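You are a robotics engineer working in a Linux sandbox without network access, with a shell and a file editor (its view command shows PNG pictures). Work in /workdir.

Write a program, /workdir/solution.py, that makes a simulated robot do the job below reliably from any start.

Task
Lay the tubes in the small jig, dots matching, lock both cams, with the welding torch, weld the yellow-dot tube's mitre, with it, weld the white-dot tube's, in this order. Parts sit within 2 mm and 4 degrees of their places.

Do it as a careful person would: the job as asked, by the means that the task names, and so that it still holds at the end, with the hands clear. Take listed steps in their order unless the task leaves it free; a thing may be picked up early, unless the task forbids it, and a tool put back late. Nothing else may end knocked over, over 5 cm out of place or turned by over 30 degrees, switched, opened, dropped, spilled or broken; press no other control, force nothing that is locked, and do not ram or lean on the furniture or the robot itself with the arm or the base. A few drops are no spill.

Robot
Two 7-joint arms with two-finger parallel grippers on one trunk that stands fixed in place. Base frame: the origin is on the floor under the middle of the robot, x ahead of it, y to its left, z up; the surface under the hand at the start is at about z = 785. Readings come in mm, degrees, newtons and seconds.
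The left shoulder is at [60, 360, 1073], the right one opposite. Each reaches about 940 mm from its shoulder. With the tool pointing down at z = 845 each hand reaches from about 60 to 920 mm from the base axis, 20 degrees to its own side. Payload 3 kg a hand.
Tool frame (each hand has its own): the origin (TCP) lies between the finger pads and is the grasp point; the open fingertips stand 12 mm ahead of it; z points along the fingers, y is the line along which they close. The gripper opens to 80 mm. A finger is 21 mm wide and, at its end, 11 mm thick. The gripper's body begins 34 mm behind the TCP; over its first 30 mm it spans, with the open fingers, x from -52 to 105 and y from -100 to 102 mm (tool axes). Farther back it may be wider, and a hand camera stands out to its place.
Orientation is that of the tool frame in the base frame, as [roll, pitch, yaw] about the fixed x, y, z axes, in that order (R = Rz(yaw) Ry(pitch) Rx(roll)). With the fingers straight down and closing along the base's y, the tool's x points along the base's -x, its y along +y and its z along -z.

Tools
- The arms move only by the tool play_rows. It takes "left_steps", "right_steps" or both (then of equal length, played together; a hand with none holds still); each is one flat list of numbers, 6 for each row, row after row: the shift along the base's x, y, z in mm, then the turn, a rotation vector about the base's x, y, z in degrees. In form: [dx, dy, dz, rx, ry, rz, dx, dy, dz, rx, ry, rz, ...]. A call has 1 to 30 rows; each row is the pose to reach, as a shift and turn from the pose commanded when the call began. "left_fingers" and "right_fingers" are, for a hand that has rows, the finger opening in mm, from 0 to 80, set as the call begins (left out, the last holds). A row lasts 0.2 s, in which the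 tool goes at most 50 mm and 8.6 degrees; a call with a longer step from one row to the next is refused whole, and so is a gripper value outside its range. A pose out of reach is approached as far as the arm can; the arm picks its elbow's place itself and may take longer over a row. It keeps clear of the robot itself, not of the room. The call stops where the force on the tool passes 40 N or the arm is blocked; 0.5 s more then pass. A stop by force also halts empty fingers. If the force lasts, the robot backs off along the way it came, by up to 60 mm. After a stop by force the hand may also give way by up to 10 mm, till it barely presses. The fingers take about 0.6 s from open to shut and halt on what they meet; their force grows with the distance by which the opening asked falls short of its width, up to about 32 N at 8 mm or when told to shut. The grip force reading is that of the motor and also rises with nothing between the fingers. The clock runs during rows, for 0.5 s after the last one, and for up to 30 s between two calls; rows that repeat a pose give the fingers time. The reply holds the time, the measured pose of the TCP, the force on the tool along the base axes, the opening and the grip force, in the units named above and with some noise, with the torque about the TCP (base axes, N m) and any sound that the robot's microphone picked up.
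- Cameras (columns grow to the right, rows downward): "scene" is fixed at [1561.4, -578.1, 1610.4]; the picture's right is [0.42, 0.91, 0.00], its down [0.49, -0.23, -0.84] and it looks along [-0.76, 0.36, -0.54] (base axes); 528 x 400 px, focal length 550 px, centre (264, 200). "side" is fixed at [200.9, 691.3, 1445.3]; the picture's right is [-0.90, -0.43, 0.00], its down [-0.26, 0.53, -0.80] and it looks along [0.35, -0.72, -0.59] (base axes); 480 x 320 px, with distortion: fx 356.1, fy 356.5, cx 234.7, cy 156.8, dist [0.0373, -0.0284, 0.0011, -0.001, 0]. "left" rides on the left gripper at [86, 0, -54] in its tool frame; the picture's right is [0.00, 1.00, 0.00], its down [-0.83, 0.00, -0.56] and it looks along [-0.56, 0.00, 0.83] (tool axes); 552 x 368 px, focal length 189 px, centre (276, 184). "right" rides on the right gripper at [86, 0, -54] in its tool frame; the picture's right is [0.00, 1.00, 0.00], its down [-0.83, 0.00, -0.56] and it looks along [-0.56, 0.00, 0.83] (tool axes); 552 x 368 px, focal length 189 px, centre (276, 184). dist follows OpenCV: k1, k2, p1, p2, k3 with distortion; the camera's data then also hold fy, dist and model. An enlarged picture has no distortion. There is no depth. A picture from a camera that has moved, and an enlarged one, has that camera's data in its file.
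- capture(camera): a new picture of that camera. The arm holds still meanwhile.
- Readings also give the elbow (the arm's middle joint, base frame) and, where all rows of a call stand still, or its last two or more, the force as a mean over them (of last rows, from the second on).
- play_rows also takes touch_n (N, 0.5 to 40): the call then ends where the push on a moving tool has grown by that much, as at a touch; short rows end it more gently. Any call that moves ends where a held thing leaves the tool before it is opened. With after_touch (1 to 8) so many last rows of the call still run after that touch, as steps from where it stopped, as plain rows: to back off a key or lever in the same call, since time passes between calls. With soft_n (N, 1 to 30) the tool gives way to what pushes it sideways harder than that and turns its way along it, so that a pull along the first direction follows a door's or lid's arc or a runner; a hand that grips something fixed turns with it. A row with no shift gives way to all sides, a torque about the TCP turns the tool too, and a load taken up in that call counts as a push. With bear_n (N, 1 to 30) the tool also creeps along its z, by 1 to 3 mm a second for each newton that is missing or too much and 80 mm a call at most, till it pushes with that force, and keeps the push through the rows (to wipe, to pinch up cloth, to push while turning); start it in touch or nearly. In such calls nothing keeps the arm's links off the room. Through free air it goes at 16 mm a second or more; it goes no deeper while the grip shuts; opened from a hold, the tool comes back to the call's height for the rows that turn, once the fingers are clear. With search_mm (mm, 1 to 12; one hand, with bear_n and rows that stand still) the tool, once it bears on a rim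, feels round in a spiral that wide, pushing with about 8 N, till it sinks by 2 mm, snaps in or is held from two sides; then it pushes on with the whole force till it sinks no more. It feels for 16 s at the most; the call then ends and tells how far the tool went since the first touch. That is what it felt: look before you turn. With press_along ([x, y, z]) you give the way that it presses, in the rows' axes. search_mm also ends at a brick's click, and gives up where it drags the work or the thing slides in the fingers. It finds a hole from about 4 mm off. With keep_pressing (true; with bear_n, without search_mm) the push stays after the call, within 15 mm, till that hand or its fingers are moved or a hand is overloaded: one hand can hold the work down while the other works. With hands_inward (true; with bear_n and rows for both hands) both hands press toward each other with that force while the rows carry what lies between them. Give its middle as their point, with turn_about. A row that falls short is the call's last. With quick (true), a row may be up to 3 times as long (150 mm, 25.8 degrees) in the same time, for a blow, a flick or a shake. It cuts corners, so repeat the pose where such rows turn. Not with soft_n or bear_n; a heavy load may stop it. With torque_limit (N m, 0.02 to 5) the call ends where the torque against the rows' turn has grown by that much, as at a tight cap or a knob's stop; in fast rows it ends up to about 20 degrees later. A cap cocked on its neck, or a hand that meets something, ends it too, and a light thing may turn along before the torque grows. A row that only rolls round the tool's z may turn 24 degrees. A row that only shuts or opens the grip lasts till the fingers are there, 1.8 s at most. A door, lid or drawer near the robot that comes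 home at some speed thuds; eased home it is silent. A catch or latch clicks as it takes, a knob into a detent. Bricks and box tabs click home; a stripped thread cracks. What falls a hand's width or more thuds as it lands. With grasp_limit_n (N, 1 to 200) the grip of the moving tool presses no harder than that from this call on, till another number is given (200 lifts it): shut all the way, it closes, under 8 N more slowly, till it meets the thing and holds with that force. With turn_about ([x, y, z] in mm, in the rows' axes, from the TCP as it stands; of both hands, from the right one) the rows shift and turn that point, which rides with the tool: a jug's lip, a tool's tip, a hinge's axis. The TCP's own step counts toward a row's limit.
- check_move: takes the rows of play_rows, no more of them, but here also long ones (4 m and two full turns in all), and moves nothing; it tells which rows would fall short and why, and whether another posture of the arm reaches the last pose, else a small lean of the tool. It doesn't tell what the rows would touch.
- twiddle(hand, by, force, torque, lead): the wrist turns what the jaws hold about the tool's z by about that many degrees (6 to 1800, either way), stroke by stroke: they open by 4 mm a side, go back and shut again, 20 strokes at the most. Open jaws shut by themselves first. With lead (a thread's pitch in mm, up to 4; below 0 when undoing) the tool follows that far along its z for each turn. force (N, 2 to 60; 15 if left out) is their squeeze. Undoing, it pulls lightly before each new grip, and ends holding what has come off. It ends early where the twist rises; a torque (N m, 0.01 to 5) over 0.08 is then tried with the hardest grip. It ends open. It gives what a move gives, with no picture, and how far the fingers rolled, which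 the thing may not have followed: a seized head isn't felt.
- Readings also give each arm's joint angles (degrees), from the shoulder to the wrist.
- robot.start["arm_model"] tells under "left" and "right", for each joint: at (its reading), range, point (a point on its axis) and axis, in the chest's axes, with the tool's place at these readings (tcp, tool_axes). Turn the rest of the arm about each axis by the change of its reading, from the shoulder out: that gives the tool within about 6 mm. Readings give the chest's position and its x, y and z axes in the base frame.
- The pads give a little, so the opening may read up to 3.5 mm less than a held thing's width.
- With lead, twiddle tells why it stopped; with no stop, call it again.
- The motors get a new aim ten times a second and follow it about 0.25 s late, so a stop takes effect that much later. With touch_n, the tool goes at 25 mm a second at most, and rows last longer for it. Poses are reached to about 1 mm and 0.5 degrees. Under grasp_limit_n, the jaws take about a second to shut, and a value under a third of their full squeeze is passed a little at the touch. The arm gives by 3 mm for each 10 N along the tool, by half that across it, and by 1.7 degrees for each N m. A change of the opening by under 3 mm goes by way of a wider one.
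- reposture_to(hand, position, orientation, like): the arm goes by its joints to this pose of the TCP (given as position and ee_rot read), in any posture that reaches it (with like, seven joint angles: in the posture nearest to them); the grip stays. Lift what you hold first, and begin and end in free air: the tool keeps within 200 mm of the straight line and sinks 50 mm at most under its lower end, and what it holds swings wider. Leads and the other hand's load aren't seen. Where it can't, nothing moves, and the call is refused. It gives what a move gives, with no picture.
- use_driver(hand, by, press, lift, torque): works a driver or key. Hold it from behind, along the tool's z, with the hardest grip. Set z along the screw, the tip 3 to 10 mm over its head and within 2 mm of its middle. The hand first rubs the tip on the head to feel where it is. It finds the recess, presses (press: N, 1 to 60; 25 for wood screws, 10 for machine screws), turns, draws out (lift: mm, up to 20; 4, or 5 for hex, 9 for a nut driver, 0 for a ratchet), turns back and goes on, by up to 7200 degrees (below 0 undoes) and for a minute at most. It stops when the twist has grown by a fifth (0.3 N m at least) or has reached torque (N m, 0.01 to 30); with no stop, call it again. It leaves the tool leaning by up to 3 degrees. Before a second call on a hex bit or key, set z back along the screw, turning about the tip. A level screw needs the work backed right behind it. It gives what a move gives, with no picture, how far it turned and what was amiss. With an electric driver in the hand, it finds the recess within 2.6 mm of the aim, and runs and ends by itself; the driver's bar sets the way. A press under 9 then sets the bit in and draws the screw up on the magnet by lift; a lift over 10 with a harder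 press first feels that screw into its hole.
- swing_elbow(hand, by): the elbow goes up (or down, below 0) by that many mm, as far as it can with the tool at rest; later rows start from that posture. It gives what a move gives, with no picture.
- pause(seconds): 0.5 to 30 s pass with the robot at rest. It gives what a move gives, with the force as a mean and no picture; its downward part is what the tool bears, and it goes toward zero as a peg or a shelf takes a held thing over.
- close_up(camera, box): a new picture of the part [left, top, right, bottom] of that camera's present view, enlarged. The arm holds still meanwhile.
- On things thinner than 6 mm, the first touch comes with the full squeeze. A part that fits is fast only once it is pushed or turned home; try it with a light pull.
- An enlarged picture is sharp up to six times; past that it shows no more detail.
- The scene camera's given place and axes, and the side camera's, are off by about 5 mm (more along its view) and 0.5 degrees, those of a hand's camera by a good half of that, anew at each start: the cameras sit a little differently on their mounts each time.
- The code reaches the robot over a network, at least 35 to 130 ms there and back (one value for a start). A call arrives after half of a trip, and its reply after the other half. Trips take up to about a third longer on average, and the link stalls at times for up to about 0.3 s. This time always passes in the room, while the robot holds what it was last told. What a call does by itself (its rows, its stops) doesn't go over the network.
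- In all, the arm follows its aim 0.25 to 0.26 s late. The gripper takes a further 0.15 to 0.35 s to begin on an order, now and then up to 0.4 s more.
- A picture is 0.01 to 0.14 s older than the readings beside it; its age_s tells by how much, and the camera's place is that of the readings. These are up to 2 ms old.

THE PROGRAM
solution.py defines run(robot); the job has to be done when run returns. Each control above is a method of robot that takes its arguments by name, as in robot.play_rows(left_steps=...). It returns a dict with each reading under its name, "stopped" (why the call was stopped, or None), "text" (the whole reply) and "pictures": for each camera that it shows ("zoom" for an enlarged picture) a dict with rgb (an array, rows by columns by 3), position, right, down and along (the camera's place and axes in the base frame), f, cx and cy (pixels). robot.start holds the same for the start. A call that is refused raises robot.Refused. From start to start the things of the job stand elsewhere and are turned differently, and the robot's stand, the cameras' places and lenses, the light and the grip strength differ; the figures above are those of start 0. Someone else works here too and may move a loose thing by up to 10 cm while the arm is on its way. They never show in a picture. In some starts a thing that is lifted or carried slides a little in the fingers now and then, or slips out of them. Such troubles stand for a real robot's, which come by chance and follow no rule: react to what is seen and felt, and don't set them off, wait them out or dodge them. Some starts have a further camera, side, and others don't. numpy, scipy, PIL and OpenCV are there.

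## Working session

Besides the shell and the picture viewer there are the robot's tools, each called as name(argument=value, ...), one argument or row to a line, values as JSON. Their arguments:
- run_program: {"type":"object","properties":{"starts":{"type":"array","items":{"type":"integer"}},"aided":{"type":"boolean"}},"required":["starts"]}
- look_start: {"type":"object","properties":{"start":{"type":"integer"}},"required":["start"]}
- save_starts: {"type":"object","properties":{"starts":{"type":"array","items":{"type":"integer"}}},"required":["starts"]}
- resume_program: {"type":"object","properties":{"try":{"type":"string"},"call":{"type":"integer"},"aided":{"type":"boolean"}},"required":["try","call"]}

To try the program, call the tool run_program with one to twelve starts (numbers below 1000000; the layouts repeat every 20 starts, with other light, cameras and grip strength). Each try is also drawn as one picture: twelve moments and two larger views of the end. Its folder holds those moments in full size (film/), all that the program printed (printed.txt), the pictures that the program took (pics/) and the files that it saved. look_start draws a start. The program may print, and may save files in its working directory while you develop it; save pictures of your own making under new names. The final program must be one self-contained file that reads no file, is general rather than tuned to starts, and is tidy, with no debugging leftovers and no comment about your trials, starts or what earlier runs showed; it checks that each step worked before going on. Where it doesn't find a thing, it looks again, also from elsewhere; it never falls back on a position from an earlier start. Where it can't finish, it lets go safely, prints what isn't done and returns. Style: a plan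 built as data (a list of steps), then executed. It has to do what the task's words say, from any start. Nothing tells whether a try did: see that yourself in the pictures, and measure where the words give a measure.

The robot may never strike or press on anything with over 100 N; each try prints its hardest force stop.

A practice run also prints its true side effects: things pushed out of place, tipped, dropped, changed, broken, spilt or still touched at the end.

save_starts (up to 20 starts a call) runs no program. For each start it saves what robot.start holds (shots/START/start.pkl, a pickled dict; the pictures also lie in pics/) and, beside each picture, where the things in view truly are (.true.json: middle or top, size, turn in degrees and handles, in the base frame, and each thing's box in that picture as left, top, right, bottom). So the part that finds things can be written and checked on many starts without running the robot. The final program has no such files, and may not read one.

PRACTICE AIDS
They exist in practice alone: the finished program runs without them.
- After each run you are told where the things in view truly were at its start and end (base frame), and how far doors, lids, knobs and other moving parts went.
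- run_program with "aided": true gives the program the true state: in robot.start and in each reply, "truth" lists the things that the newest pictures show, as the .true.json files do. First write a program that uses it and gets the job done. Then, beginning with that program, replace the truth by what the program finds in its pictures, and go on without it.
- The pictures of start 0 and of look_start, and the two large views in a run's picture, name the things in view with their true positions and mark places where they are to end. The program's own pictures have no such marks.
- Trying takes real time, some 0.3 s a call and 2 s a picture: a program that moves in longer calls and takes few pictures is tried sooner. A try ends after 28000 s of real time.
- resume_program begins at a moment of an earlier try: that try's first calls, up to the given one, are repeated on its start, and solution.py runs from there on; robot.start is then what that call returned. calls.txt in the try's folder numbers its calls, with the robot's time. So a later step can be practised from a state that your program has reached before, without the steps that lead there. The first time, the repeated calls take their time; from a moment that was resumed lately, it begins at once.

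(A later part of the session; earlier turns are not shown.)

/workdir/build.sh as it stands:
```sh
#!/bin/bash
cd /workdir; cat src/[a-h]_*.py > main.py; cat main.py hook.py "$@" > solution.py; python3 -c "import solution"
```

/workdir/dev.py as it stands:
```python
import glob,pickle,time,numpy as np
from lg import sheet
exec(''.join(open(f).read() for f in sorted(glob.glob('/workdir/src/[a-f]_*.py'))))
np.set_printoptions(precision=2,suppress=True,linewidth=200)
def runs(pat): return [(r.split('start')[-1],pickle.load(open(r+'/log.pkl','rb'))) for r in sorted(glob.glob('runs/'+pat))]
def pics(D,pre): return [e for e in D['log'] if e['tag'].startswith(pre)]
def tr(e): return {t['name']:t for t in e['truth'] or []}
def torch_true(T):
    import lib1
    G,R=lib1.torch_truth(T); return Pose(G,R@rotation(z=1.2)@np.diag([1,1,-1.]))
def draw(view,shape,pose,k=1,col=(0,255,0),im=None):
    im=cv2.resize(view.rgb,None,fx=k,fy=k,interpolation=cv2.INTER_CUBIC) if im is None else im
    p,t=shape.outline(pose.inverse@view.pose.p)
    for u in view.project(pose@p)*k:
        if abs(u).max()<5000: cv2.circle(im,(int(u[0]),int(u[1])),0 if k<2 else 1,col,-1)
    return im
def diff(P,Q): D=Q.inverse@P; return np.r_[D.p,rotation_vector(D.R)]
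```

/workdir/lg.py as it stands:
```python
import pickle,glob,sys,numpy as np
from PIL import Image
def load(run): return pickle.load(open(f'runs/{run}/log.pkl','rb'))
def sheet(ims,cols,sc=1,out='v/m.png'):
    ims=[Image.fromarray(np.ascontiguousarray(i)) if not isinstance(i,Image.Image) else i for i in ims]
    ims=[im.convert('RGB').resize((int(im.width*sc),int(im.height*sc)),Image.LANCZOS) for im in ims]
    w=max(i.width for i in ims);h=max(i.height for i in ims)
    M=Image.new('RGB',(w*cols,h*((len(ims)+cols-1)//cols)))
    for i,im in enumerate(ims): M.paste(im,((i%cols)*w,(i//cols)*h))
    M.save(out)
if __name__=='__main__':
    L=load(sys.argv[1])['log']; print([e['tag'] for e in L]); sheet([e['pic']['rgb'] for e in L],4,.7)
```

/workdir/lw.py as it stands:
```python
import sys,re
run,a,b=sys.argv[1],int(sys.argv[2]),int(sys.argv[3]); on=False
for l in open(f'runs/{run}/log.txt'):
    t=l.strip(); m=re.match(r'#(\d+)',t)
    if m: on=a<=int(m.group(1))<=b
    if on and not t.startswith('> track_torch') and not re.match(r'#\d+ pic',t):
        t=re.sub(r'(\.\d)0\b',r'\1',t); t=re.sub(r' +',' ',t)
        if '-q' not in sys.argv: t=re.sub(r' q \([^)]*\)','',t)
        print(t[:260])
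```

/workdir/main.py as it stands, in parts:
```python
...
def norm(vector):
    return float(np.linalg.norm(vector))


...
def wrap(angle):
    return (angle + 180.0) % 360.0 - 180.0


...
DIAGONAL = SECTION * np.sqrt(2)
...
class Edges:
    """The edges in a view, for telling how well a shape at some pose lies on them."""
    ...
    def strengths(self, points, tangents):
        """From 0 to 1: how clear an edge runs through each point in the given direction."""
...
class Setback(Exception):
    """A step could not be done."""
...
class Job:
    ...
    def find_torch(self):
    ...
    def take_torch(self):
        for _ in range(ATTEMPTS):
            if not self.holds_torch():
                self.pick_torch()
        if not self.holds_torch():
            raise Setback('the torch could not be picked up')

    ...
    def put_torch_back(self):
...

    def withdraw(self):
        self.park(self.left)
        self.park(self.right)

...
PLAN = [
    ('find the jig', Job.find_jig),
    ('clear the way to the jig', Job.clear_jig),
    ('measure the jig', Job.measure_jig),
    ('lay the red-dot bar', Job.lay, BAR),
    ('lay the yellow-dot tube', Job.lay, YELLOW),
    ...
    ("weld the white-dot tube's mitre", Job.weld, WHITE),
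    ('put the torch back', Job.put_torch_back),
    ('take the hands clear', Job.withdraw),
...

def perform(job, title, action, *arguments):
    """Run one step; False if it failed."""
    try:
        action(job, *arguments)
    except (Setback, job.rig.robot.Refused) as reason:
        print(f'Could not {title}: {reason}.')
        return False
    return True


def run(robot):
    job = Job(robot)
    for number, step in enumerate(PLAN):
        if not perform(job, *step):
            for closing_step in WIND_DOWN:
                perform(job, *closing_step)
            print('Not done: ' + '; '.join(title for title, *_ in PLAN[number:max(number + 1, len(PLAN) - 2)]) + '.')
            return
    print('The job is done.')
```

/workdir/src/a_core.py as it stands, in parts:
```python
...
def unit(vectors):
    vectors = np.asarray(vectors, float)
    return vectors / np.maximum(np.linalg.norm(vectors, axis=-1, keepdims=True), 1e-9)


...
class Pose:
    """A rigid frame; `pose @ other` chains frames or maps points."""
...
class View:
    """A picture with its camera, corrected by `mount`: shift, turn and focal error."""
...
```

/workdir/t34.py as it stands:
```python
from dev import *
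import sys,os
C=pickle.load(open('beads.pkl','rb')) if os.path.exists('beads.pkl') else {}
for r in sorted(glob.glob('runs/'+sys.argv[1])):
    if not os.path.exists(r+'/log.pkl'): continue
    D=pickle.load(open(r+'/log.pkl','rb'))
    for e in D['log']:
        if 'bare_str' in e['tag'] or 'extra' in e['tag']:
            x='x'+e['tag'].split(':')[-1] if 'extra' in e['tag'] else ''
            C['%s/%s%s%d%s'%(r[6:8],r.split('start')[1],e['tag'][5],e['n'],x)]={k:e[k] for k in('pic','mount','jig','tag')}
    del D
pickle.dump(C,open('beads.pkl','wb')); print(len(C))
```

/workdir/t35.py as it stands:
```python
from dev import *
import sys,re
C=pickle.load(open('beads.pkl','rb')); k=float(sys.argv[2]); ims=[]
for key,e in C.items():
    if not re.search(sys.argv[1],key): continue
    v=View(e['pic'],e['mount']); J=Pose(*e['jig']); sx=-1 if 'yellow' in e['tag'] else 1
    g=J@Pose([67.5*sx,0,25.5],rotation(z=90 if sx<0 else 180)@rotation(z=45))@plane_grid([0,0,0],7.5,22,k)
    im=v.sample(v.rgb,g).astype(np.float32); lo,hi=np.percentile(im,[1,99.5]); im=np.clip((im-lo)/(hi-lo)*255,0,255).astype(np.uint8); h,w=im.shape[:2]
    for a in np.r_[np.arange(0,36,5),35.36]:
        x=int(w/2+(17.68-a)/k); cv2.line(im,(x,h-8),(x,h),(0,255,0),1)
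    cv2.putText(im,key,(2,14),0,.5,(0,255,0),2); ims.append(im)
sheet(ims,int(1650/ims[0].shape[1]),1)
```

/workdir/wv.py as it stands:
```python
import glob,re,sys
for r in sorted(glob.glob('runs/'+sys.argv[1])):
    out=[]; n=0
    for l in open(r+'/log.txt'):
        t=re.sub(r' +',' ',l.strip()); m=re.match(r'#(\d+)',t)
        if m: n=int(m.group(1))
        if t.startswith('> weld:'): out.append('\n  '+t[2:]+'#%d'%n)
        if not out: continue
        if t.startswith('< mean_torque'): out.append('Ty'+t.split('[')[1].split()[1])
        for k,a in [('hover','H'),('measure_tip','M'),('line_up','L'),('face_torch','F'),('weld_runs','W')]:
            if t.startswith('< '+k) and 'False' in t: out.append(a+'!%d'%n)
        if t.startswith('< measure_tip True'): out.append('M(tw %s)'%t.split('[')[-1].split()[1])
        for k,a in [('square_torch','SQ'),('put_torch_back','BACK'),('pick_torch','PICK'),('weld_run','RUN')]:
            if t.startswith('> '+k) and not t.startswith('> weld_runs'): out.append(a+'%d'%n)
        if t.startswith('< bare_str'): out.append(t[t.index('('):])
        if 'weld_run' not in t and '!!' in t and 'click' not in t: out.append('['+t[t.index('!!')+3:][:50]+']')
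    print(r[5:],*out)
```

View /workdir/v/m.png

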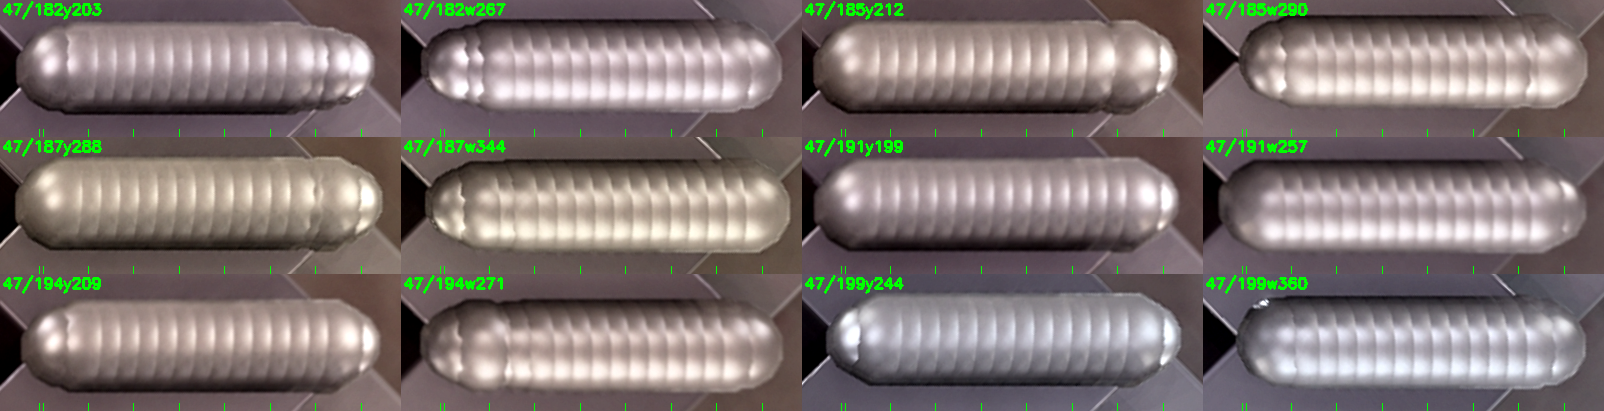

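```bash
cd /workdir && python3 lw.py 047_start199 286 298 | cut -c1-300; python3 lw.py 047_start199 330 353 | cut -c1-250 | grep -v "^>"
```

```text
< track_torch True tip in hand [269.83 -79.21 -23.72] <[14.4 0.5 -3.5] [ -0.1 -4.5 -178.9]>
< measure_tip True tip in hand [268.69 -77.42 -18.58] <[12.4 0.5 -3.2] [ 2.2 -4.2 -178.5]>
> weld_runs:white
#289 458.7 play (r 7 (790.9 -49.2 1096.9) F (0.1 -1.5 -7.2) T [ 0.07 -0.02 0.32] gap 35.0)
> face_torch
#290 460.4 play (l 6 (736.9 207.8 1076.5) F (0.1 0.8 0.2) T [ 0.02 -0.03 -0.01] gap 70.4)
#291 463.1 repo (l 0 (736.5 207.0 1078.2) F (1.1 0.0 0.6) T [ 0.02 0.02 -0.01] gap 70.4)
#292 465.7 play (l 10 (760.8 2.7 1068.2) F (-0.6 0.4 -0.7) T [0. 0.04 0. ] gap 70.4)
< face_torch True
#293 468.4 play (l 11 (766.9 -55.8 1065.1) F (-0.5 -0.3 0.1) T [ 0.01 -0.01 -0.02] gap 70.4)
> back_away
#294 472.0 play (l 15 (735.5 203.8 1077.5) F (0.9 0.6 -0.7) T [0.01 0.02 0.02] gap 70.4)
#295 472.9 play (l 2 (735.5 203.7 1077.4) F (-0.2 -0.3 -0.5) T [-0.03 0.02 0.01] gap 70.4)
#296 475.8 repo (l 0 (735.8 203.5 1077.6) F (-0.1 1.2 0.8) T [-0.01 0. -0.01] gap 70.4)
< back_away None
#297 479.7 play (r 17 (790.5 -219.5 1146.4) F (0.3 -0.1 -7.0) T [-0.07 0.06 0.37] gap 35.0)
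< weld_runs:white False
> take_torch
< take_torch None
> hover:white
#330 514.8 play (r 6 (783.4 -47.0 1097.3) F (1.0 0.1 -6.6) T [ 0.04 -0.03 0.38] gap 35.0)
#331 516.6 play (l 6 (732.8 210.1 1073.9) F (0.0 0.2 0.2) T [ 0.04 -0.01 0.01] gap 70.4)
#332 519.0 repo (l 0 (730.4 209.2 1073.0) F (-0.1 0.3 -0.9) T [-0.01 -0. 0.05] gap 70.4)
#333 521.7 play (l 11 (755.4 0.4 1067.3) F (-0.3 0.6 0.2) T [-0. 0.02 -0.01] gap 70.4)
< face_torch True
#334 524.3 play (l 10 (759.9 -48.5 1064.9) F (0.0 -0.3 0.4) T [-0.01 0.02 0. ] gap 70.4)
< track_torch True tip in hand [268.87 -76.59 -19.04] <[12.4 0.6 -3.2] [ 1. -3.9 -178.3]>
#337 528.2 play (l 11 (757.6 -48.7 1055.6) F (2.4 0.7 0.1) T [ 0.04 0.04 -0.01] gap 71.0) (r 11 (785.8 -45.1 1088.4) F (-2.2 -0.4 -6.8) T [ 0.03 -0.07 0.45] gap 35.0)
< track_torch True tip in hand [268.88 -76.56 -19.04] <[12.4 0.6 -3.2] [ 1. -3.9 -178.3]>
#340 531.5 play (l 8 (758.2 -49.4 1056.5) F (2.3 1.6 -0.7) T [-0.05 -0.02 -0.05] gap 70.9) (r 8 (784.8 -47.0 1086.7) F (-2.6 -2.1 -6.0) T [ 0.09 -0.04 0.39] gap 35.0)
< track_torch True tip in hand [268.9 -76.51 -19.05] <[12.4 0.6 -3.2] [ 1. -3.9 -178.3]>
#343 534.9 play (l 8 (757.9 -47.6 1056.7) F (1.7 -0.6 -0.6) T [-0. 0. -0.03] gap 71.0) (r 8 (785.7 -45.8 1087.0) F (-3.1 -0.4 -5.3) T [ 0.04 -0.07 0.42] gap 35.0)
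< track_torch True tip in hand [268.9 -76.5 -19.04] <[12.4 0.6 -3.2] [ 1. -3.9 -178.3]>
< line_up:white True
#346 542.6 play (l 30 (737.7 -24.9 1056.0) F (0.5 -1.1 -0.1) T [-0.03 -0.01 -0.01] gap 70.5) (r 30 (763.9 -21.9 1087.3) F (0.9 0.7 -7.4) T [ 0.02 -0.07 0.36] gap 35.0) !! heard: click
< weld_run:white None
< track_torch True tip in hand [268.92 -76.44 -19.05] <[12.4 0.6 -3.2] [ 1. -3.9 -178.3]>
#349 548.0 play (l 17 (754.7 -45.2 1056.8) F (1.6 -0.4 -0.4) T [-0. 0.01 -0.05] gap 71.0) (r 17 (781.3 -42.3 1087.2) F (-0.7 -0.1 -7.0) T [ 0.05 -0.05 0.39] gap 35.0)
< track_torch True tip in hand [268.92 -76.42 -19.04] <[12.4 0.6 -3.2] [ 0.9 -3.9 -178.3]>
< line_up:white True
#352 552.4 play (l 13 (741.8 -27.6 1056.5) F (0.0 0.2 -0.9) T [0.01 0.01 0.03] gap 70.4) (r 13 (765.2 -26.3 1086.6) F (0.5 0.1 -6.7) T [ 0.05 -0.05 0.38] gap 34.6) !! heard: click
< weld_run:white None
#353 553.4 play (l 2 (744.8 -26.4 1054.8) F (-0.7 -0.4 -0.4) T [-0.02 0.01 0. ] gap 70.4)
```

```bash
cd /workdir && cat > t50.py <<'E'
from dev import *
import sys,re
C=pickle.load(open('beads.pkl','rb'))
for key,e in C.items():
    if not re.search(sys.argv[1],key): continue
    v=View(e['pic'],e['mount']); J=Pose(*e['jig']); sx=-1 if 'yellow' in e['tag'] else 1
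    al=np.arange(1.0,DIAGONAL-1); seam=J@np.c_[sx*(80-al/2**.5),al/2**.5-12.5,25.5+0*al]
    ahead = unit(seam[-1] - seam[0])
    aside = np.outer([-1, 1], np.arange(3.3, 5.6, 0.25))[..., None] * np.cross([0, 0, 1.0], ahead)
    points = seam[:, None, None] + aside
    fl = Edges(v, 1.5).strengths(points, ahead + 0 * points).max(2)
    f=cv2.morphologyEx(fl, cv2.MORPH_CLOSE, np.ones((3, 1))).min(1)
    w=np.max([f[:-2],f[1:-1],f[2:]],0)
    print('%-15s'%key,''.join(str(int(x*10)) for x in f),'%.2f'%w.min(),'BARE' if w.min()<=.3 else '')
E
python3 t50.py '^4[4-7]/\d+[yw]\d+$'
```

```text
44/160y210      3366666666666666666666666666666666 0.61 
44/160w275      4455556666666666666666666666666766 0.51 
45/161y297      5567766666666666666666666666666666 0.62 
45/161w362      6555555666666666666766666666667777 0.55 
45/163y272      0005655565555555666555666666666666 0.03 BARE
45/163y275      2233354444555555555555555666666677 0.35 
45/163w345      6666666666666666666666666666662222 0.24 BARE
45/163w348      5555566666666666666666666777777700 0.54 
45/169y263      0046555544444555555555555555556655 0.46 
45/169w347      0001111222221111000000011121100000 0.06 BARE
45/169w350      0011000010000000000000111110000000 0.06 BARE
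45/169w425      6666666666666766666776666666664200 0.24 BARE
45/169w428      6655566666666777777755557777774400 0.44 
45/170y220      4466655555556666555666666666666666 0.54 
45/170w293      4445555666666666666666666666667644 0.44 
46/166y189      6667766665555565556666666666666666 0.58 
46/166w265      5555555566667776667776666666677766 0.53 
46/172y200      6667766666666666666666666666666666 0.61 
46/172w264      1144555566666666666666666666666666 0.49 
46/173y266      6666666666666666666666666666555666 0.59 
46/173w322      3364446666666666666666666666667766 0.50 
46/181y203      3366766666666666666667666666666666 0.62 
46/181w274      5555556677777777777766666666667522 0.52 
46/184y335      0056666666666666666666666666666666 0.56 
46/184w453      4455566666666777666666666666667555 0.51 
46/189y209      6666666666666666666666666666666655 0.60 
46/189w324      4333445566666766676666666666666644 0.39 
47/182y203      6666666666666666666666666666666555 0.58 
47/182w267      6555555666666666666666666666666677 0.56 
47/185y212      4456666666666666666666666666666666 0.60 
47/185w290      5555655556666666666666666666666411 0.45 
47/187y288      5566766676666666667776666666666666 0.63 
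47/187w344      4455666666666766666666666666666677 0.51 
47/191y199      5566776666666666666666666666666666 0.62 
47/191w257      5555666666666666666666666666666655 0.59 
47/194y209      4466666666666666666666666666666666 0.62 
47/194w271      5555555666666666666666666766666555 0.50 
47/199y244      4466666666666666666666666666666644 0.61 
47/199w360      5444556666666666666666666666666655 0.49 
```

```bash
cd /workdir && python3 t50.py '^4[1245]/' | awk '{print}' | grep -v "^44\|/161\|/170" | sort -t/ -k2,2 | cut -c1-62 | head -90; python3 t50.py '^4[45]/(160|161|170).*x' | awk '{print $1,$3,$4}' | paste - - - 
```

```text
41/121w289      5566666667777777777777777776666666 0.64 
41/121y241      6666555555555666665555555666666666 0.54 
41/123w268      0000145665556666667776666666666600 0.07 BARE
41/123w271      0000035677777777666766677777777766 0.00 BARE
41/123w331      5555655565556666666676667666666622 0.50 
41/123y217      6677655555565555555566655565554100 0.16 BARE
41/123y220      4445664444575555555555566666665300 0.32 
41/124w503      5555566666677777777777666666666666 0.52 
41/124y372      5565555566555555666666666666666666 0.54 
41/126w362      0023555556777777222257777666666655 0.21 BARE
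41/126w365      0003555777777777622257777777666777 0.00 BARE
41/126w416      6655566555666666666777766666666655 0.51 
41/126y323      6666766555555555565556555666666666 0.50 
41/129w387      4444666666666666666766676666667766 0.41 
41/129y312      6666655544452225333555566666666666 0.25 BARE
41/129y315      3345444455555444555565556666666666 0.41 
41/130w271      4444455766676667777777777777777777 0.46 
41/130y201      6666444444444444444555555555565555 0.41 
41/144w563      2244466661111667777766677776666666 0.18 BARE
41/144w566      1144577763333457777777787776666666 0.31 
41/144y458      6665555544466555576666555556666655 0.46 
41/150w360      6554445677777766677777666666666666 0.48 
41/150y306      6666644433355555544455555565555566 0.30 
45/163w336x40   5555556666666666666666666555653333 0.37 
45/163w339x22   5555655566666666666666666666664300 0.31 
45/163w342x15   5555666677777777777777777777776000 0.00 BARE
45/163w345      6666666666666666666666666666662222 0.24 BARE
45/163w348      5555566666666666666666666777777700 0.54 
45/163y263x40   0036443333444333333334444555555555 0.31 
45/163y266x22   3344446677777777777888888888888877 0.40 
45/163y269x15   1145555555566666666666666666666666 0.47 
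45/163y272      0005655565555555666555666666666666 0.03 BARE
45/163y275      2233354444555555555555555666666677 0.35 
45/169w338x40   1110000000000000000000000100000000 0.00 BARE
45/169w341x22   1100000000000000000000000000000000 0.02 BARE
45/169w344x15   1120001111111111100000111111100001 0.05 BARE
45/169w347      0001111222221111000000011121100000 0.06 BARE
45/169w350      0011000010000000000000111110000000 0.06 BARE
45/169w416x40   6666555555555555556666666666663000 0.07 BARE
45/169w419x22   6665555556666666666765556666664300 0.40 
45/169w422x15   6666666667777777777754447777775500 0.49 
45/169w425      6666666666666766666776666666664200 0.24 BARE
45/169w428      6655566666666777777755557777774400 0.44 
45/169y254x40   2245666662225554444222444333344446 0.25 BARE
45/169y257x22   1124477777788888888888888888888877 0.28 BARE
45/169y260x15   0023345566666666666666777776666667 0.22 BARE
45/169y263      0046555544444555555555555555556655 0.46 
44/160y201x40 0.39 	44/160y204x22 0.40 	44/160y207x15 0.54 
44/160w266x40 0.60 	44/160w269x22 0.54 	44/160w272x15 0.52 
45/161y288x40 0.43 	45/161y291x22 0.17 BARE	45/161y294x15 0.52 
45/161w353x40 0.44 	45/161w356x22 0.56 	45/161w359x15 0.55 
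45/170y211x40 0.33 	45/170y214x22 0.44 	45/170y217x15 0.38 
45/170w284x40 0.57 	45/170w287x22 0.49 	45/170w290x15 0.60 
```

```bash
cd /workdir && python3 - <<'E'
p='src/h_job.py'; s=open(p).read()
old='''    def withdraw(self):
'''
new='''    def torch_is_home(self):
        pose, home = self.find_torch(), self.torch_home
        return pose is not None and norm(pose.p - home.p) < 30 and abs(wrap(pose.yaw - home.yaw)) < 20

    def return_torch(self):
        self.put_torch_back()
        if not self.torch_is_home():
            self.take_torch()
            self.put_torch_back()
            if not self.torch_is_home():
                raise Setback('the torch does not lie where it was found')

'''+old
assert s.count(old)==1; s=s.replace(old,new)
old=s[s.index("    ('put the torch back', Job.put_torch_back),"):s.index("def perform")]
new='''    ('put the torch back', Job.return_torch),
    ('take the hands clear', Job.withdraw),
]
WIND_DOWN = [
    ('free the left hand', Job.free_left_hand),
    ('lay the torch down', Job.put_torch_back),
    ('take the hands clear', Job.withdraw),
]


'''
s=s.replace(old,new)
old=s[s.index("            print('Not done: '"):s.index("            return\n    print('The job is done.')")]
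new='''            print('Not done: ' + '; '.join(title for title, *_ in PLAN[number:-1] or [step]) + '.')
'''
s=s.replace(old,new)
open(p,'w').write(s)
E
./build.sh; tail -52 main.py
```

```text
                if not runs:
                    return
            else:
                failures += 1
                if failures % 2 == 0:
                    self.put_torch_back()
        raise Setback(f"the {part.name}'s mitre could not be welded")


PLAN = [
    ('find the jig', Job.find_jig),
    ('clear the way to the jig', Job.clear_jig),
    ('measure the jig', Job.measure_jig),
    ('lay the red-dot bar', Job.lay, BAR),
    ('lay the yellow-dot tube', Job.lay, YELLOW),
    ('lay the white-dot tube', Job.lay, WHITE),
    ('put back any part that was knocked', Job.restore_parts),
    ('lock the yellow cam', Job.lock, YELLOW_CAM),
    ('lock the white cam', Job.lock, WHITE_CAM),
    ('check the parts', Job.check_parts),
    ('take the torch', Job.take_torch),
    ("weld the yellow-dot tube's mitre", Job.weld, YELLOW),
    ("weld the white-dot tube's mitre", Job.weld, WHITE),
    ('put the torch back', Job.return_torch),
    ('take the hands clear', Job.withdraw),
]
WIND_DOWN = [
    ('free the left hand', Job.free_left_hand),
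    ('lay the torch down', Job.put_torch_back),
    ('take the hands clear', Job.withdraw),
]


def perform(job, title, action, *arguments):
    """Run one step; False if it failed."""
    try:
        action(job, *arguments)
    except (Setback, job.rig.robot.Refused) as reason:
        print(f'Could not {title}: {reason}.')
        return False
    return True


def run(robot):
    job = Job(robot)
    for number, step in enumerate(PLAN):
        if not perform(job, *step):
            for closing_step in WIND_DOWN:
                perform(job, *closing_step)
            print('Not done: ' + '; '.join(title for title, *_ in PLAN[number:-1] or [step]) + '.')
            return
    print('The job is done.')
```

run_program(
  starts=[180,188,195,196,197,198],
)

```text
start 180: the program ran to its end; ended at 469 s after 260 calls; force stops 0; side effects: none; picture: runs/048_start180/film.png
truly, at the start (base frame, mm): mitred bar middle [576.0, 131.0, 797.0], turned 91.0 degrees; yellow-dot tube middle [558.0, 191.0, 797.0], turned -5.0 degrees; white-dot tube middle [537.0, 298.0, 797.0], turned 149.0 degrees; welding torch middle [583.0, -399.0, 801.0], turned -1.0 degrees; torch trigger middle [593.0, -380.0, 801.0], turned to -0.0 degrees (shut 0.0, open 8.0); yellow cam lever middle [560.0, 10.0, 811.0], turned to 90.0 degrees (shut 0.0, open 90.0); white cam lever middle [670.0, 10.0, 811.0], turned to 90.0 degrees (shut 0.0, open 90.0); butt joint plate middle [764.0, 340.0, 787.0], turned -90.0 degrees; angle bracket middle [787.0, -100.0, 804.0], turned -90.0 degrees; fillet base plate middle [770.0, -100.0, 787.0], turned -90.0 degrees
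truly, at the end (base frame, mm): mitred bar middle [615.0, -138.0, 807.0], turned -90.0 degrees; yellow-dot tube middle [548.0, -80.0, 807.0], turned -90.0 degrees; white-dot tube middle [682.0, -80.0, 807.0], turned -90.0 degrees; welding torch middle [585.0, -400.0, 802.0], turned 2.0 degrees; torch trigger middle [594.0, -380.0, 802.0], turned to -0.0 degrees (shut 0.0, open 8.0); gas nozzle middle [474.0, -526.0, 802.0], turned 2.0 degrees; butt joint plate middle [764.0, 340.0, 787.0], turned -90.0 degrees; box section offcut middle [830.0, 542.0, 812.0], turned 0.0 degrees; butt joint plate middle [816.0, 340.0, 787.0], turned -90.0 degrees; torch cable middle [936.0, -379.0, 857.0]
truly, parts that move: torch trigger turns from 0 (shut) to 8 (open) degrees: -0 at the start, -0 to 1 on the way, -0 at the end; yellow cam lever turns from 0 (shut) to 90 (open) degrees: 90 at the start, 0.8 to 90 on the way, 0.8 at the end; white cam lever turns from 0 (shut) to 90 (open) degrees: 90 at the start, -0 to 90 on the way, -0 at the end; near clamp arm turns from 0 (shut) to 85 (open) degrees: 1.3 at the start, 1.3 to 1.3 on the way, 1.3 at the end; near clamp handle turns from 0 (shut) to 60 (open) degrees: -0 at the start, -0 to -0 on the way, -0 at the end; first ram pusher slides from 0 (shut) to 25 (open) mm: 21.7 at the start, 21.7 to 21.7 on the way, 21.7 at the end
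The job is done.

start 188: the program ran to its end; ended at 551 s after 328 calls; force stops 0; side effects: none; picture: runs/048_start188/film.png
truly, at the start (base frame, mm): mitred bar middle [509.0, 140.0, 797.0], turned 88.0 degrees; yellow-dot tube middle [496.0, 240.0, 797.0], turned -28.0 degrees; white-dot tube middle [570.0, 345.0, 797.0], turned -3.0 degrees; welding torch middle [541.0, -394.0, 801.0], turned -2.0 degrees; butt joint plate middle [714.0, 340.0, 787.0], turned -90.0 degrees; yellow cam lever middle [510.0, 10.0, 811.0], turned to 90.0 degrees (shut 0.0, open 90.0); torch trigger middle [551.0, -374.0, 802.0], turned to -0.0 degrees (shut 0.0, open 8.0); white cam lever middle [620.0, 10.0, 811.0], turned to 90.0 degrees (shut 0.0, open 90.0); butt joint plate middle [766.0, 340.0, 787.0], turned -90.0 degrees; channel offcut middle [760.0, 106.0, 810.0], turned -92.0 degrees; angle bracket middle [737.0, -100.0, 804.0], turned -90.0 degrees; fillet base plate middle [720.0, -100.0, 787.0], turned -90.0 degrees; channel offcut middle [760.0, 29.0, 810.0], turned -90.0 degrees
truly, at the end (base frame, mm): mitred bar middle [565.0, -138.0, 807.0], turned -90.0 degrees; yellow-dot tube middle [498.0, -80.0, 807.0], turned -90.0 degrees; white-dot tube middle [632.0, -80.0, 807.0], turned -90.0 degrees; welding torch middle [544.0, -394.0, 802.0], turned 1.0 degrees; torch trigger middle [553.0, -374.0, 802.0], turned to -0.0 degrees (shut 0.0, open 8.0); gas nozzle middle [433.0, -520.0, 801.0], turned 1.0 degrees; butt joint plate middle [714.0, 340.0, 787.0], turned -90.0 degrees; box section offcut middle [780.0, 542.0, 812.0], turned 0.0 degrees; butt joint plate middle [766.0, 340.0, 787.0], turned -90.0 degrees; torch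 cable middle [873.0, -388.0, 854.0]; first ram pusher middle [902.0, -516.0, 877.0], slid to 21.7 (shut 0.0, open 25.0); near clamp arm middle [919.0, -331.0, 900.0], turned to 1.3 degrees (shut 0.0, open 85.0); tube offcut middle [788.0, -670.0, 800.0], turned -35.0 degrees; square tube middle [914.0, 511.0, 865.0], turned 0.0 degrees; square tube middle [917.0, 533.0, 865.0], turned 0.0 degrees; near clamp handle middle [951.0, -331.0, 950.0], turned to -0.0 degrees (shut 0.0, open 60.0)
truly, parts that move: yellow cam lever turns from 0 (shut) to 90 (open) degrees: 90 at the start, 1 to 90 on the way, 1 at the end; torch trigger turns from 0 (shut) to 8 (open) degrees: -0 at the start, -0 to 2.1 on the way, -0 at the end; white cam lever turns from 0 (shut) to 90 (open) degrees: 90 at the start, -0 to 90 on the way, 0 at the end; near clamp arm turns from 0 (shut) to 85 (open) degrees: 1.3 at the start, 1.3 to 1.3 on the way, 1.3 at the end; first ram pusher slides from 0 (shut) to 25 (open) mm: 21.7 at the start, 21.7 to 21.7 on the way, 21.7 at the end; near clamp handle turns from 0 (shut) to 60 (open) degrees: -0 at the start, -0 to -0 on the way, -0 at the end
The job is done.

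start 195: the program ran to its end; ended at 515 s after 303 calls; force stops 0; side effects: none; picture: runs/048_start195/film.png
truly, at the start (base frame, mm): mitred bar middle [541.0, 216.0, 797.0], turned 117.0 degrees; yellow-dot tube middle [632.0, 310.0, 797.0], turned -172.0 degrees; white-dot tube middle [550.0, 415.0, 797.0], turned -38.0 degrees; welding torch middle [585.0, -348.0, 801.0], turned 2.0 degrees; yellow cam lever middle [560.0, 60.0, 811.0], turned to 90.0 degrees (shut 0.0, open 90.0); white cam lever middle [670.0, 60.0, 811.0], turned to 90.0 degrees (shut 0.0, open 90.0); butt joint plate middle [764.0, 390.0, 787.0], turned -90.0 degrees; torch trigger middle [594.0, -328.0, 801.0], turned to -0.0 degrees (shut 0.0, open 8.0); angle bracket middle [787.0, -50.0, 804.0], turned -90.0 degrees; fillet base plate middle [770.0, -50.0, 787.0], turned -90.0 degrees
truly, at the end (base frame, mm): mitred bar middle [615.0, -88.0, 807.0], turned -90.0 degrees; yellow-dot tube middle [548.0, -30.0, 807.0], turned -90.0 degrees; white-dot tube middle [682.0, -30.0, 807.0], turned -90.0 degrees; welding torch middle [590.0, -348.0, 802.0], turned 7.0 degrees; gas nozzle middle [491.0, -483.0, 801.0], turned 7.0 degrees; torch trigger middle [597.0, -327.0, 802.0], turned to -0.0 degrees (shut 0.0, open 8.0); butt joint plate middle [764.0, 390.0, 787.0], turned -90.0 degrees; butt joint plate middle [816.0, 390.0, 787.0], turned -90.0 degrees; box section offcut middle [830.0, 592.0, 812.0], turned 0.0 degrees; tube offcut middle [838.0, -620.0, 800.0], turned -35.0 degrees; yellow cam lever middle [548.0, 72.0, 811.0], turned to 0.9 degrees (shut 0.0, open 90.0)
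truly, parts that move: yellow cam lever turns from 0 (shut) to 90 (open) degrees: 90 at the start, 0.9 to 90 on the way, 0.9 at the end; white cam lever turns from 0 (shut) to 90 (open) degrees: 90 at the start, -0 to 90 on the way, 0 at the end; torch trigger turns from 0 (shut) to 8 (open) degrees: -0 at the start, -0 to 2.1 on the way, -0 at the end; near clamp arm turns from 0 (shut) to 85 (open) degrees: 1.3 at the start, 1.3 to 1.3 on the way, 1.3 at the end; first ram pusher slides from 0 (shut) to 25 (open) mm: 21.7 at the start, 21.7 to 21.7 on the way, 21.7 at the end; near clamp handle turns from 0 (shut) to 60 (open) degrees: -0 at the start, -0 to -0 on the way, -0 at the end
The job is done.

start 196: the program ran to its end; ended at 677 s after 368 calls; force stops 0; side effects: none; picture: runs/048_start196/film.png
truly, at the start (base frame, mm): mitred bar middle [537.0, 234.0, 797.0], turned -93.0 degrees; yellow-dot tube middle [494.0, 314.0, 797.0], turned 22.0 degrees; white-dot tube middle [516.0, 454.0, 797.0], turned 25.0 degrees; welding torch middle [531.0, -260.0, 802.0], turned -2.0 degrees; butt joint plate middle [714.0, 440.0, 787.0], turned -90.0 degrees; torch trigger middle [541.0, -241.0, 802.0], turned to -0.0 degrees (shut 0.0, open 8.0); butt joint plate middle [766.0, 440.0, 787.0], turned -90.0 degrees; yellow cam lever middle [510.0, 110.0, 811.0], turned to 90.0 degrees (shut 0.0, open 90.0); white cam lever middle [620.0, 110.0, 811.0], turned to 90.0 degrees (shut 0.0, open 90.0); channel offcut middle [760.0, 206.0, 810.0], turned -92.0 degrees; angle bracket middle [737.0, 0.0, 804.0], turned -90.0 degrees; fillet base plate middle [720.0, 0.0, 787.0], turned -90.0 degrees; box section offcut middle [780.0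, 642.0, 812.0], turned 0.0 degrees
truly, at the end (base frame, mm): mitred bar middle [565.0, -38.0, 807.0], turned -90.0 degrees; yellow-dot tube middle [498.0, 20.0, 807.0], turned -90.0 degrees; white-dot tube middle [632.0, 20.0, 807.0], turned -90.0 degrees; welding torch middle [528.0, -261.0, 802.0], turned -1.0 degrees; gas nozzle middle [411.0, -382.0, 802.0], turned -1.0 degrees; butt joint plate middle [714.0, 440.0, 787.0], turned -90.0 degrees; torch trigger middle [538.0, -242.0, 802.0], turned to -0.0 degrees (shut 0.0, open 8.0); butt joint plate middle [766.0, 440.0, 787.0], turned -90.0 degrees; tube offcut middle [788.0, -570.0, 800.0], turned -35.0 degrees; box section offcut middle [780.0, 642.0, 812.0], turned 0.0 degrees; torch cable middle [862.0, -328.0, 852.0]; channel offcut middle [760.0, 206.0, 810.0], turned -92.0 degrees; yellow cam lever middle [498.0, 122.0, 811.0], turned to -0.0 degrees (shut 0.0, open 90.0); first ram pusher middle [902.0, -416.0, 877.0], slid to 21.7 (shut 0.0, open 25.0); tube offcut middle [785.0, -640.0, 800.0], turned -25.0 degrees; wire speed dial middle [666.0, -824.0, 1004.0], turned to 120.0 degrees (shut 0.0, open 240.0)
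truly, parts that move: torch trigger turns from 0 (shut) to 8 (open) degrees: -0 at the start, -0 to 1.8 on the way, -0 at the end; yellow cam lever turns from 0 (shut) to 90 (open) degrees: 90 at the start, -0 to 90 on the way, -0 at the end; white cam lever turns from 0 (shut) to 90 (open) degrees: 90 at the start, 0.3 to 90 on the way, 0.3 at the end; near clamp arm turns from 0 (shut) to 85 (open) degrees: 1.3 at the start, 1.3 to 1.3 on the way, 1.3 at the end; first ram pusher slides from 0 (shut) to 25 (open) mm: 21.7 at the start, 21.7 to 21.7 on the way, 21.7 at the end; wire speed dial turns from 0 (shut) to 240 (open) degrees: 120 at the start, 120 to 120 on the way, 120 at the end; spool door catch turns from 0 (shut) to 90 (open) degrees: -0 at the start, -0 to -0 on the way, -0 at the end; gas test button slides from 0 (shut) to 3 (open) mm: -0 at the start, -0 to -0 on the way, -0 at the end
The job is done.

start 197: the program ran to its end; ended at 564 s after 344 calls; force stops 0; side effects: none; picture: runs/048_start197/film.png
truly, at the start (base frame, mm): mitred bar middle [505.0, 98.0, 797.0], turned -82.0 degrees; yellow-dot tube middle [492.0, 265.0, 797.0], turned 175.0 degrees; white-dot tube middle [581.0, 184.0, 797.0], turned -165.0 degrees; welding torch middle [487.0, -435.0, 801.0], turned -1.0 degrees; butt joint plate middle [664.0, 290.0, 787.0], turned -90.0 degrees; butt joint plate middle [716.0, 290.0, 787.0], turned -90.0 degrees; channel offcut middle [710.0, 56.0, 810.0], turned -92.0 degrees; angle bracket middle [687.0, -150.0, 804.0], turned -90.0 degrees; fillet base plate middle [670.0, -150.0, 787.0], turned -90.0 degrees; torch trigger middle [497.0, -415.0, 801.0], turned to -0.0 degrees (shut 0.0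, open 8.0); white cam lever middle [570.0, -40.0, 811.0], turned to 90.0 degrees (shut 0.0, open 90.0); box section offcut middle [730.0, 492.0, 812.0], turned 0.0 degrees; channel offcut middle [710.0, -21.0, 810.0], turned -90.0 degrees; near clamp handle middle [901.0, -381.0, 950.0], turned to -0.0 degrees (shut 0.0, open 60.0); near clamp arm middle [869.0, -381.0, 900.0], turned to 1.3 degrees (shut 0.0, open 85.0); square tube middle [864.0, 461.0, 865.0], turned 0.0 degrees
truly, at the end (base frame, mm): mitred bar middle [515.0, -188.0, 807.0], turned -90.0 degrees; yellow-dot tube middle [448.0, -130.0, 807.0], turned -90.0 degrees; white-dot tube middle [582.0, -130.0, 807.0], turned -90.0 degrees; welding torch middle [490.0, -434.0, 802.0], turned 3.0 degrees; torch trigger middle [498.0, -414.0, 802.0], turned to -0.0 degrees (shut 0.0, open 8.0); box section offcut middle [730.0, 492.0, 812.0], turned 0.0 degrees; gas nozzle middle [382.0, -563.0, 801.0], turned 3.0 degrees; butt joint plate middle [664.0, 290.0, 787.0], turned -90.0 degrees; butt joint plate middle [716.0, 290.0, 787.0], turned -90.0 degrees; torch cable middle [837.0, -431.0, 858.0]; near clamp arm middle [869.0, -381.0, 900.0], turned to 1.3 degrees (shut 0.0, open 85.0); square tube middle [864.0, 461.0, 865.0], turned 0.0 degrees; near clamp handle middle [901.0, -381.0, 950.0], turned to -0.0 degrees (shut 0.0, open 60.0); square tube middle [867.0, 483.0, 865.0], turned 0.0 degrees; first ram pusher middle [852.0, -566.0, 877.0], slid to 21.7 (shut 0.0, open 25.0); square tube middle [870.0, 504.0, 865.0], turned 0.0 degrees
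truly, parts that move: torch trigger turns from 0 (shut) to 8 (open) degrees: -0 at the start, -0 to 2.5 on the way, -0 at the end; white cam lever turns from 0 (shut) to 90 (open) degrees: 90 at the start, 0.9 to 90 on the way, 0.9 at the end; near clamp handle turns from 0 (shut) to 60 (open) degrees: -0 at the start, -0 to -0 on the way, -0 at the end; near clamp arm turns from 0 (shut) to 85 (open) degrees: 1.3 at the start, 1.3 to 1.3 on the way, 1.3 at the end; yellow cam lever turns from 0 (shut) to 90 (open) degrees: 90 at the start, 0.6 to 90 on the way, 0.6 at the end; first ram pusher slides from 0 (shut) to 25 (open) mm: 21.7 at the start, 21.7 to 21.7 on the way, 21.7 at the end
The job is done.

start 198: the program ran to its end; ended at 468 s after 270 calls; force stops 0; side effects: none; picture: runs/048_start198/film.png
truly, at the start (base frame, mm): mitred bar middle [538.0, 239.0, 797.0], turned -99.0 degrees; yellow-dot tube middle [559.0, 307.0, 797.0], turned 4.0 degrees; white-dot tube middle [510.0, 414.0, 797.0], turned 170.0 degrees; welding torch middle [539.0, -290.0, 802.0], turned -2.0 degrees; yellow cam lever middle [510.0, 110.0, 811.0], turned to 90.0 degrees (shut 0.0, open 90.0); white cam lever middle [620.0, 110.0, 811.0], turned to 90.0 degrees (shut 0.0, open 90.0); angle bracket middle [737.0, 0.0, 804.0], turned -90.0 degrees; fillet base plate middle [720.0, 0.0, 787.0], turned -90.0 degrees; butt joint plate middle [714.0, 440.0, 787.0], turned -90.0 degrees; torch trigger middle [549.0, -271.0, 802.0], turned to -0.0 degrees (shut 0.0, open 8.0); butt joint plate middle [766.0, 440.0, 787.0], turned -90.0 degrees; channel offcut middle [760.0, 129.0, 810.0], turned -90.0 degrees; channel offcut middle [760.0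, 206.0, 810.0], turned -92.0 degrees; near frame rail middle [896.0, 42.0, 869.0], turned -90.0 degrees; box section offcut middle [780.0, 642.0, 812.0], turned 0.0 degrees
truly, at the end (base frame, mm): mitred bar middle [565.0, -38.0, 807.0], turned -90.0 degrees; yellow-dot tube middle [498.0, 20.0, 807.0], turned -90.0 degrees; white-dot tube middle [632.0, 20.0, 807.0], turned -90.0 degrees; welding torch middle [541.0, -289.0, 802.0], turned 1.0 degrees; gas nozzle middle [429.0, -415.0, 801.0], turned 1.0 degrees; torch trigger middle [550.0, -269.0, 802.0], turned to -0.0 degrees (shut 0.0, open 8.0); butt joint plate middle [714.0, 440.0, 787.0], turned -90.0 degrees; butt joint plate middle [766.0, 440.0, 787.0], turned -90.0 degrees; tube offcut middle [788.0, -570.0, 800.0], turned -35.0 degrees; box section offcut middle [780.0, 642.0, 812.0], turned 0.0 degrees; channel offcut middle [760.0, 206.0, 810.0], turned -92.0 degrees; yellow cam lever middle [498.0, 122.0, 811.0], turned to 0.3 degrees (shut 0.0, open 90.0); first ram pusher middle [902.0, -416.0, 877.0], slid to 21.7 (shut 0.0, open 25.0); tube offcut middle [785.0, -640.0, 800.0], turned -25.0 degrees; wire speed dial middle [666.0, -824.0, 1004.0], turned to 120.0 degrees (shut 0.0, open 240.0); white cam lever middle [632.0, 122.0, 811.0], turned to 3.6 degrees (shut 0.0, open 90.0)
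truly, parts that move: yellow cam lever turns from 0 (shut) to 90 (open) degrees: 90 at the start, 0.3 to 90 on the way, 0.3 at the end; white cam lever turns from 0 (shut) to 90 (open) degrees: 90 at the start, 3.6 to 90 on the way, 3.6 at the end; torch trigger turns from 0 (shut) to 8 (open) degrees: -0 at the start, -0 to 2.3 on the way, -0 at the end; near clamp arm turns from 0 (shut) to 85 (open) degrees: 1.3 at the start, 1.3 to 1.3 on the way, 1.3 at the end; near clamp handle turns from 0 (shut) to 60 (open) degrees: -0 at the start, -0 to -0 on the way, -0 at the end; first ram pusher slides from 0 (shut) to 25 (open) mm: 21.7 at the start, 21.7 to 21.7 on the way, 21.7 at the end; wire speed dial turns from 0 (shut) to 240 (open) degrees: 120 at the start, 120 to 120 on the way, 120 at the end
The job is done.
```

```bash
cd /workdir && python3 t34.py '048*' && python3 t35.py '^48' 0.11 && python3 wv.py '048*'; grep -A0 "= search_torch" runs/048*/log.txt | cut -c1-140; grep -A40 "> lock:white" runs/048_start198/log.txt | grep -v "pic" | head -16 | cut -c1-260
```

```text
110
048_start180 
  weld:yellow#148 Ty-0.05 M(tw 1.8) RUN182 RUN188 () 
  weld:white#198 Ty-0.04 M(tw 1.1) RUN229 RUN238 () BACK248
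048_start188 
  weld:yellow#166 Ty-0.11 Ty-0.05 M(tw -5.1) RUN213 RUN228 () 
  weld:white#238 Ty-0.09 Ty-0.07 Ty-0.04 M(tw -5.3) RUN294 RUN303 () BACK316
048_start195 
  weld:yellow#149 Ty-0.01 Ty-0.04 M(tw 2.3) RUN200 RUN212 () 
  weld:white#222 Ty-0.01 Ty-0.01 Ty-0.04 M(tw 1.6) RUN275 RUN281 () BACK291
048_start196 
  weld:yellow#238 Ty-0.03 M(tw 5.) RUN275 RUN290 () 
  weld:white#300 Ty-0.04 M(tw 4.6) RUN337 RUN346 () BACK356
048_start197 
  weld:yellow#142 Ty-0.04 M(tw 3.) RUN182 RUN188 ((24.50 33.30)) Ty-0.04 M(tw 1.8) RUN238 () 
  weld:white#248 Ty-0. Ty-0.02 Ty-0.04 M(tw 1.3) RUN310 RUN322 () BACK332
048_start198 
  weld:yellow#140 Ty-0.06 M(tw 2.3) RUN180 RUN189 () 
  weld:white#199 Ty-0.06 M(tw 0.7) RUN233 RUN248 () BACK258
runs/048_start180/log.txt:     = search_torch (<[ 611.1 -333.3  803.5] [172.3  -1.9  38.5]> 0.51)
--
runs/048_start180/log.txt:     = search_torch (<[ 609.8 -332.7  803.5] [174.3  -1.7  41.3]> 0.51)
--
runs/048_start188/log.txt:     = search_torch (<[ 569.4 -328.7  803.5] [-176.2   -0.2   37.6]> 0.56)
--
runs/048_start188/log.txt:     = search_torch (<[ 568.4 -326.9  803.5] [-178.1   -0.1   41.3]> 0.54)
--
runs/048_start195/log.txt:     = search_torch (<[ 608.9 -282.   803.5] [-178.2   -0.5   42.1]> 0.54)
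--
runs/048_start195/log.txt:     = search_torch (<[ 608.1 -279.6  803.5] [-176.7   -0.6   46.7]> 0.53)
--
runs/048_start196/log.txt:     = search_torch (<[ 560.6 -194.   803.5] [179.6  -0.6  37.7]> 0.57)
--
runs/048_start196/log.txt:     = search_torch (<[ 557.3 -194.6  803.5] [179.   -0.4  38.3]> 0.57)
--
runs/048_start197/log.txt:     = search_torch (<[ 513.3 -369.5  803.5] [-175.3   -0.1   39.2]> 0.56)
--
runs/048_start197/log.txt:     = search_torch (<[ 512.5 -365.8  803.5] [-177.3    0.5   43. ]> 0.54)
--
runs/048_start198/log.txt:     = search_torch (<[ 567.6 -224.1  803.5] [178.1  -0.5  37.7]> 0.56)
--
runs/048_start198/log.txt:     = search_torch (<[ 566.4 -221.2  803.5] [176.8  -0.1  40.9]> 0.55)
> lock:white
 #112 196.60 play (l 18 (587.30 110.60 904.50) F (0.10 0.60 0.30) T [-0.01 -0.02 -0.01] gap 30.20 q (46 20 -21 119 10 42 17)) 
   = cam_angle (0.00 0.42)
 #115 198.90 play (l 3 (587.00 109.20 858.20) F (0.00 -0.20 -0.40) T [-0.03 -0.02  0.03] gap 30.20 q (45 25 -19 119 13 36 16)) 
 #116 199.80 play (l 2 (587.20 109.00 859.30) F (0.10 -0.10 0.20) T [-0.04 -0.01  0.  ] gap 30.20 q (45 25 -19 119 13 36 16)) 
 #117 200.80 play (l 2 (587.20 110.50 859.30) F (-0.50 0.00 0.90) T [-0.02 -0.04 -0.04] gap 30.20 q (45 25 -19 119 13 36 16)) 
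 #118 202.50 play (l 6 (588.00 108.00 833.50) F (0.50 -0.30 0.00) T [-0.02  0.01  0.01] gap 30.20 q (43 28 -17 119 15 34 14)) 
 #119 204.30 play (l 4 (588.00 110.70 833.60) F (0.40 4.80 0.30) T [ 0.15  0.02 -0.11] gap 17.20 q (43 28 -17 119 15 34 14)) 
 #120 210.80 play (l 30 (629.90 155.10 833.20) F (-8.90 8.40 2.10) T [-0.12  0.01  0.22] gap 17.20 q (22 29 -2 114 1 35 -73)) 
 #121 213.20 play (l 4 (629.90 155.10 833.20) F (-0.40 -0.40 -0.30) T [0.   0.04 0.01] gap 30.20 q (21 29 -2 114 1 35 -73)) 
 #122 215.00 play (l 6 (632.90 151.90 905.50) F (0.00 0.40 0.00) T [ 0.03  0.02 -0.02] gap 30.20 q (21 22 -2 113 0 43 -72)) 
   = cam_angle (87.00 0.63)
< lock:white None
> check_parts
 > stray_parts
  #125 218.10 play (l 7 (564.20 21.00 930.00) F (0.00 0.40 -0.90) T [-0.01 -0.02  0.  ] gap 30.20 q (16 17 15 122 34 31 -87)) 
```

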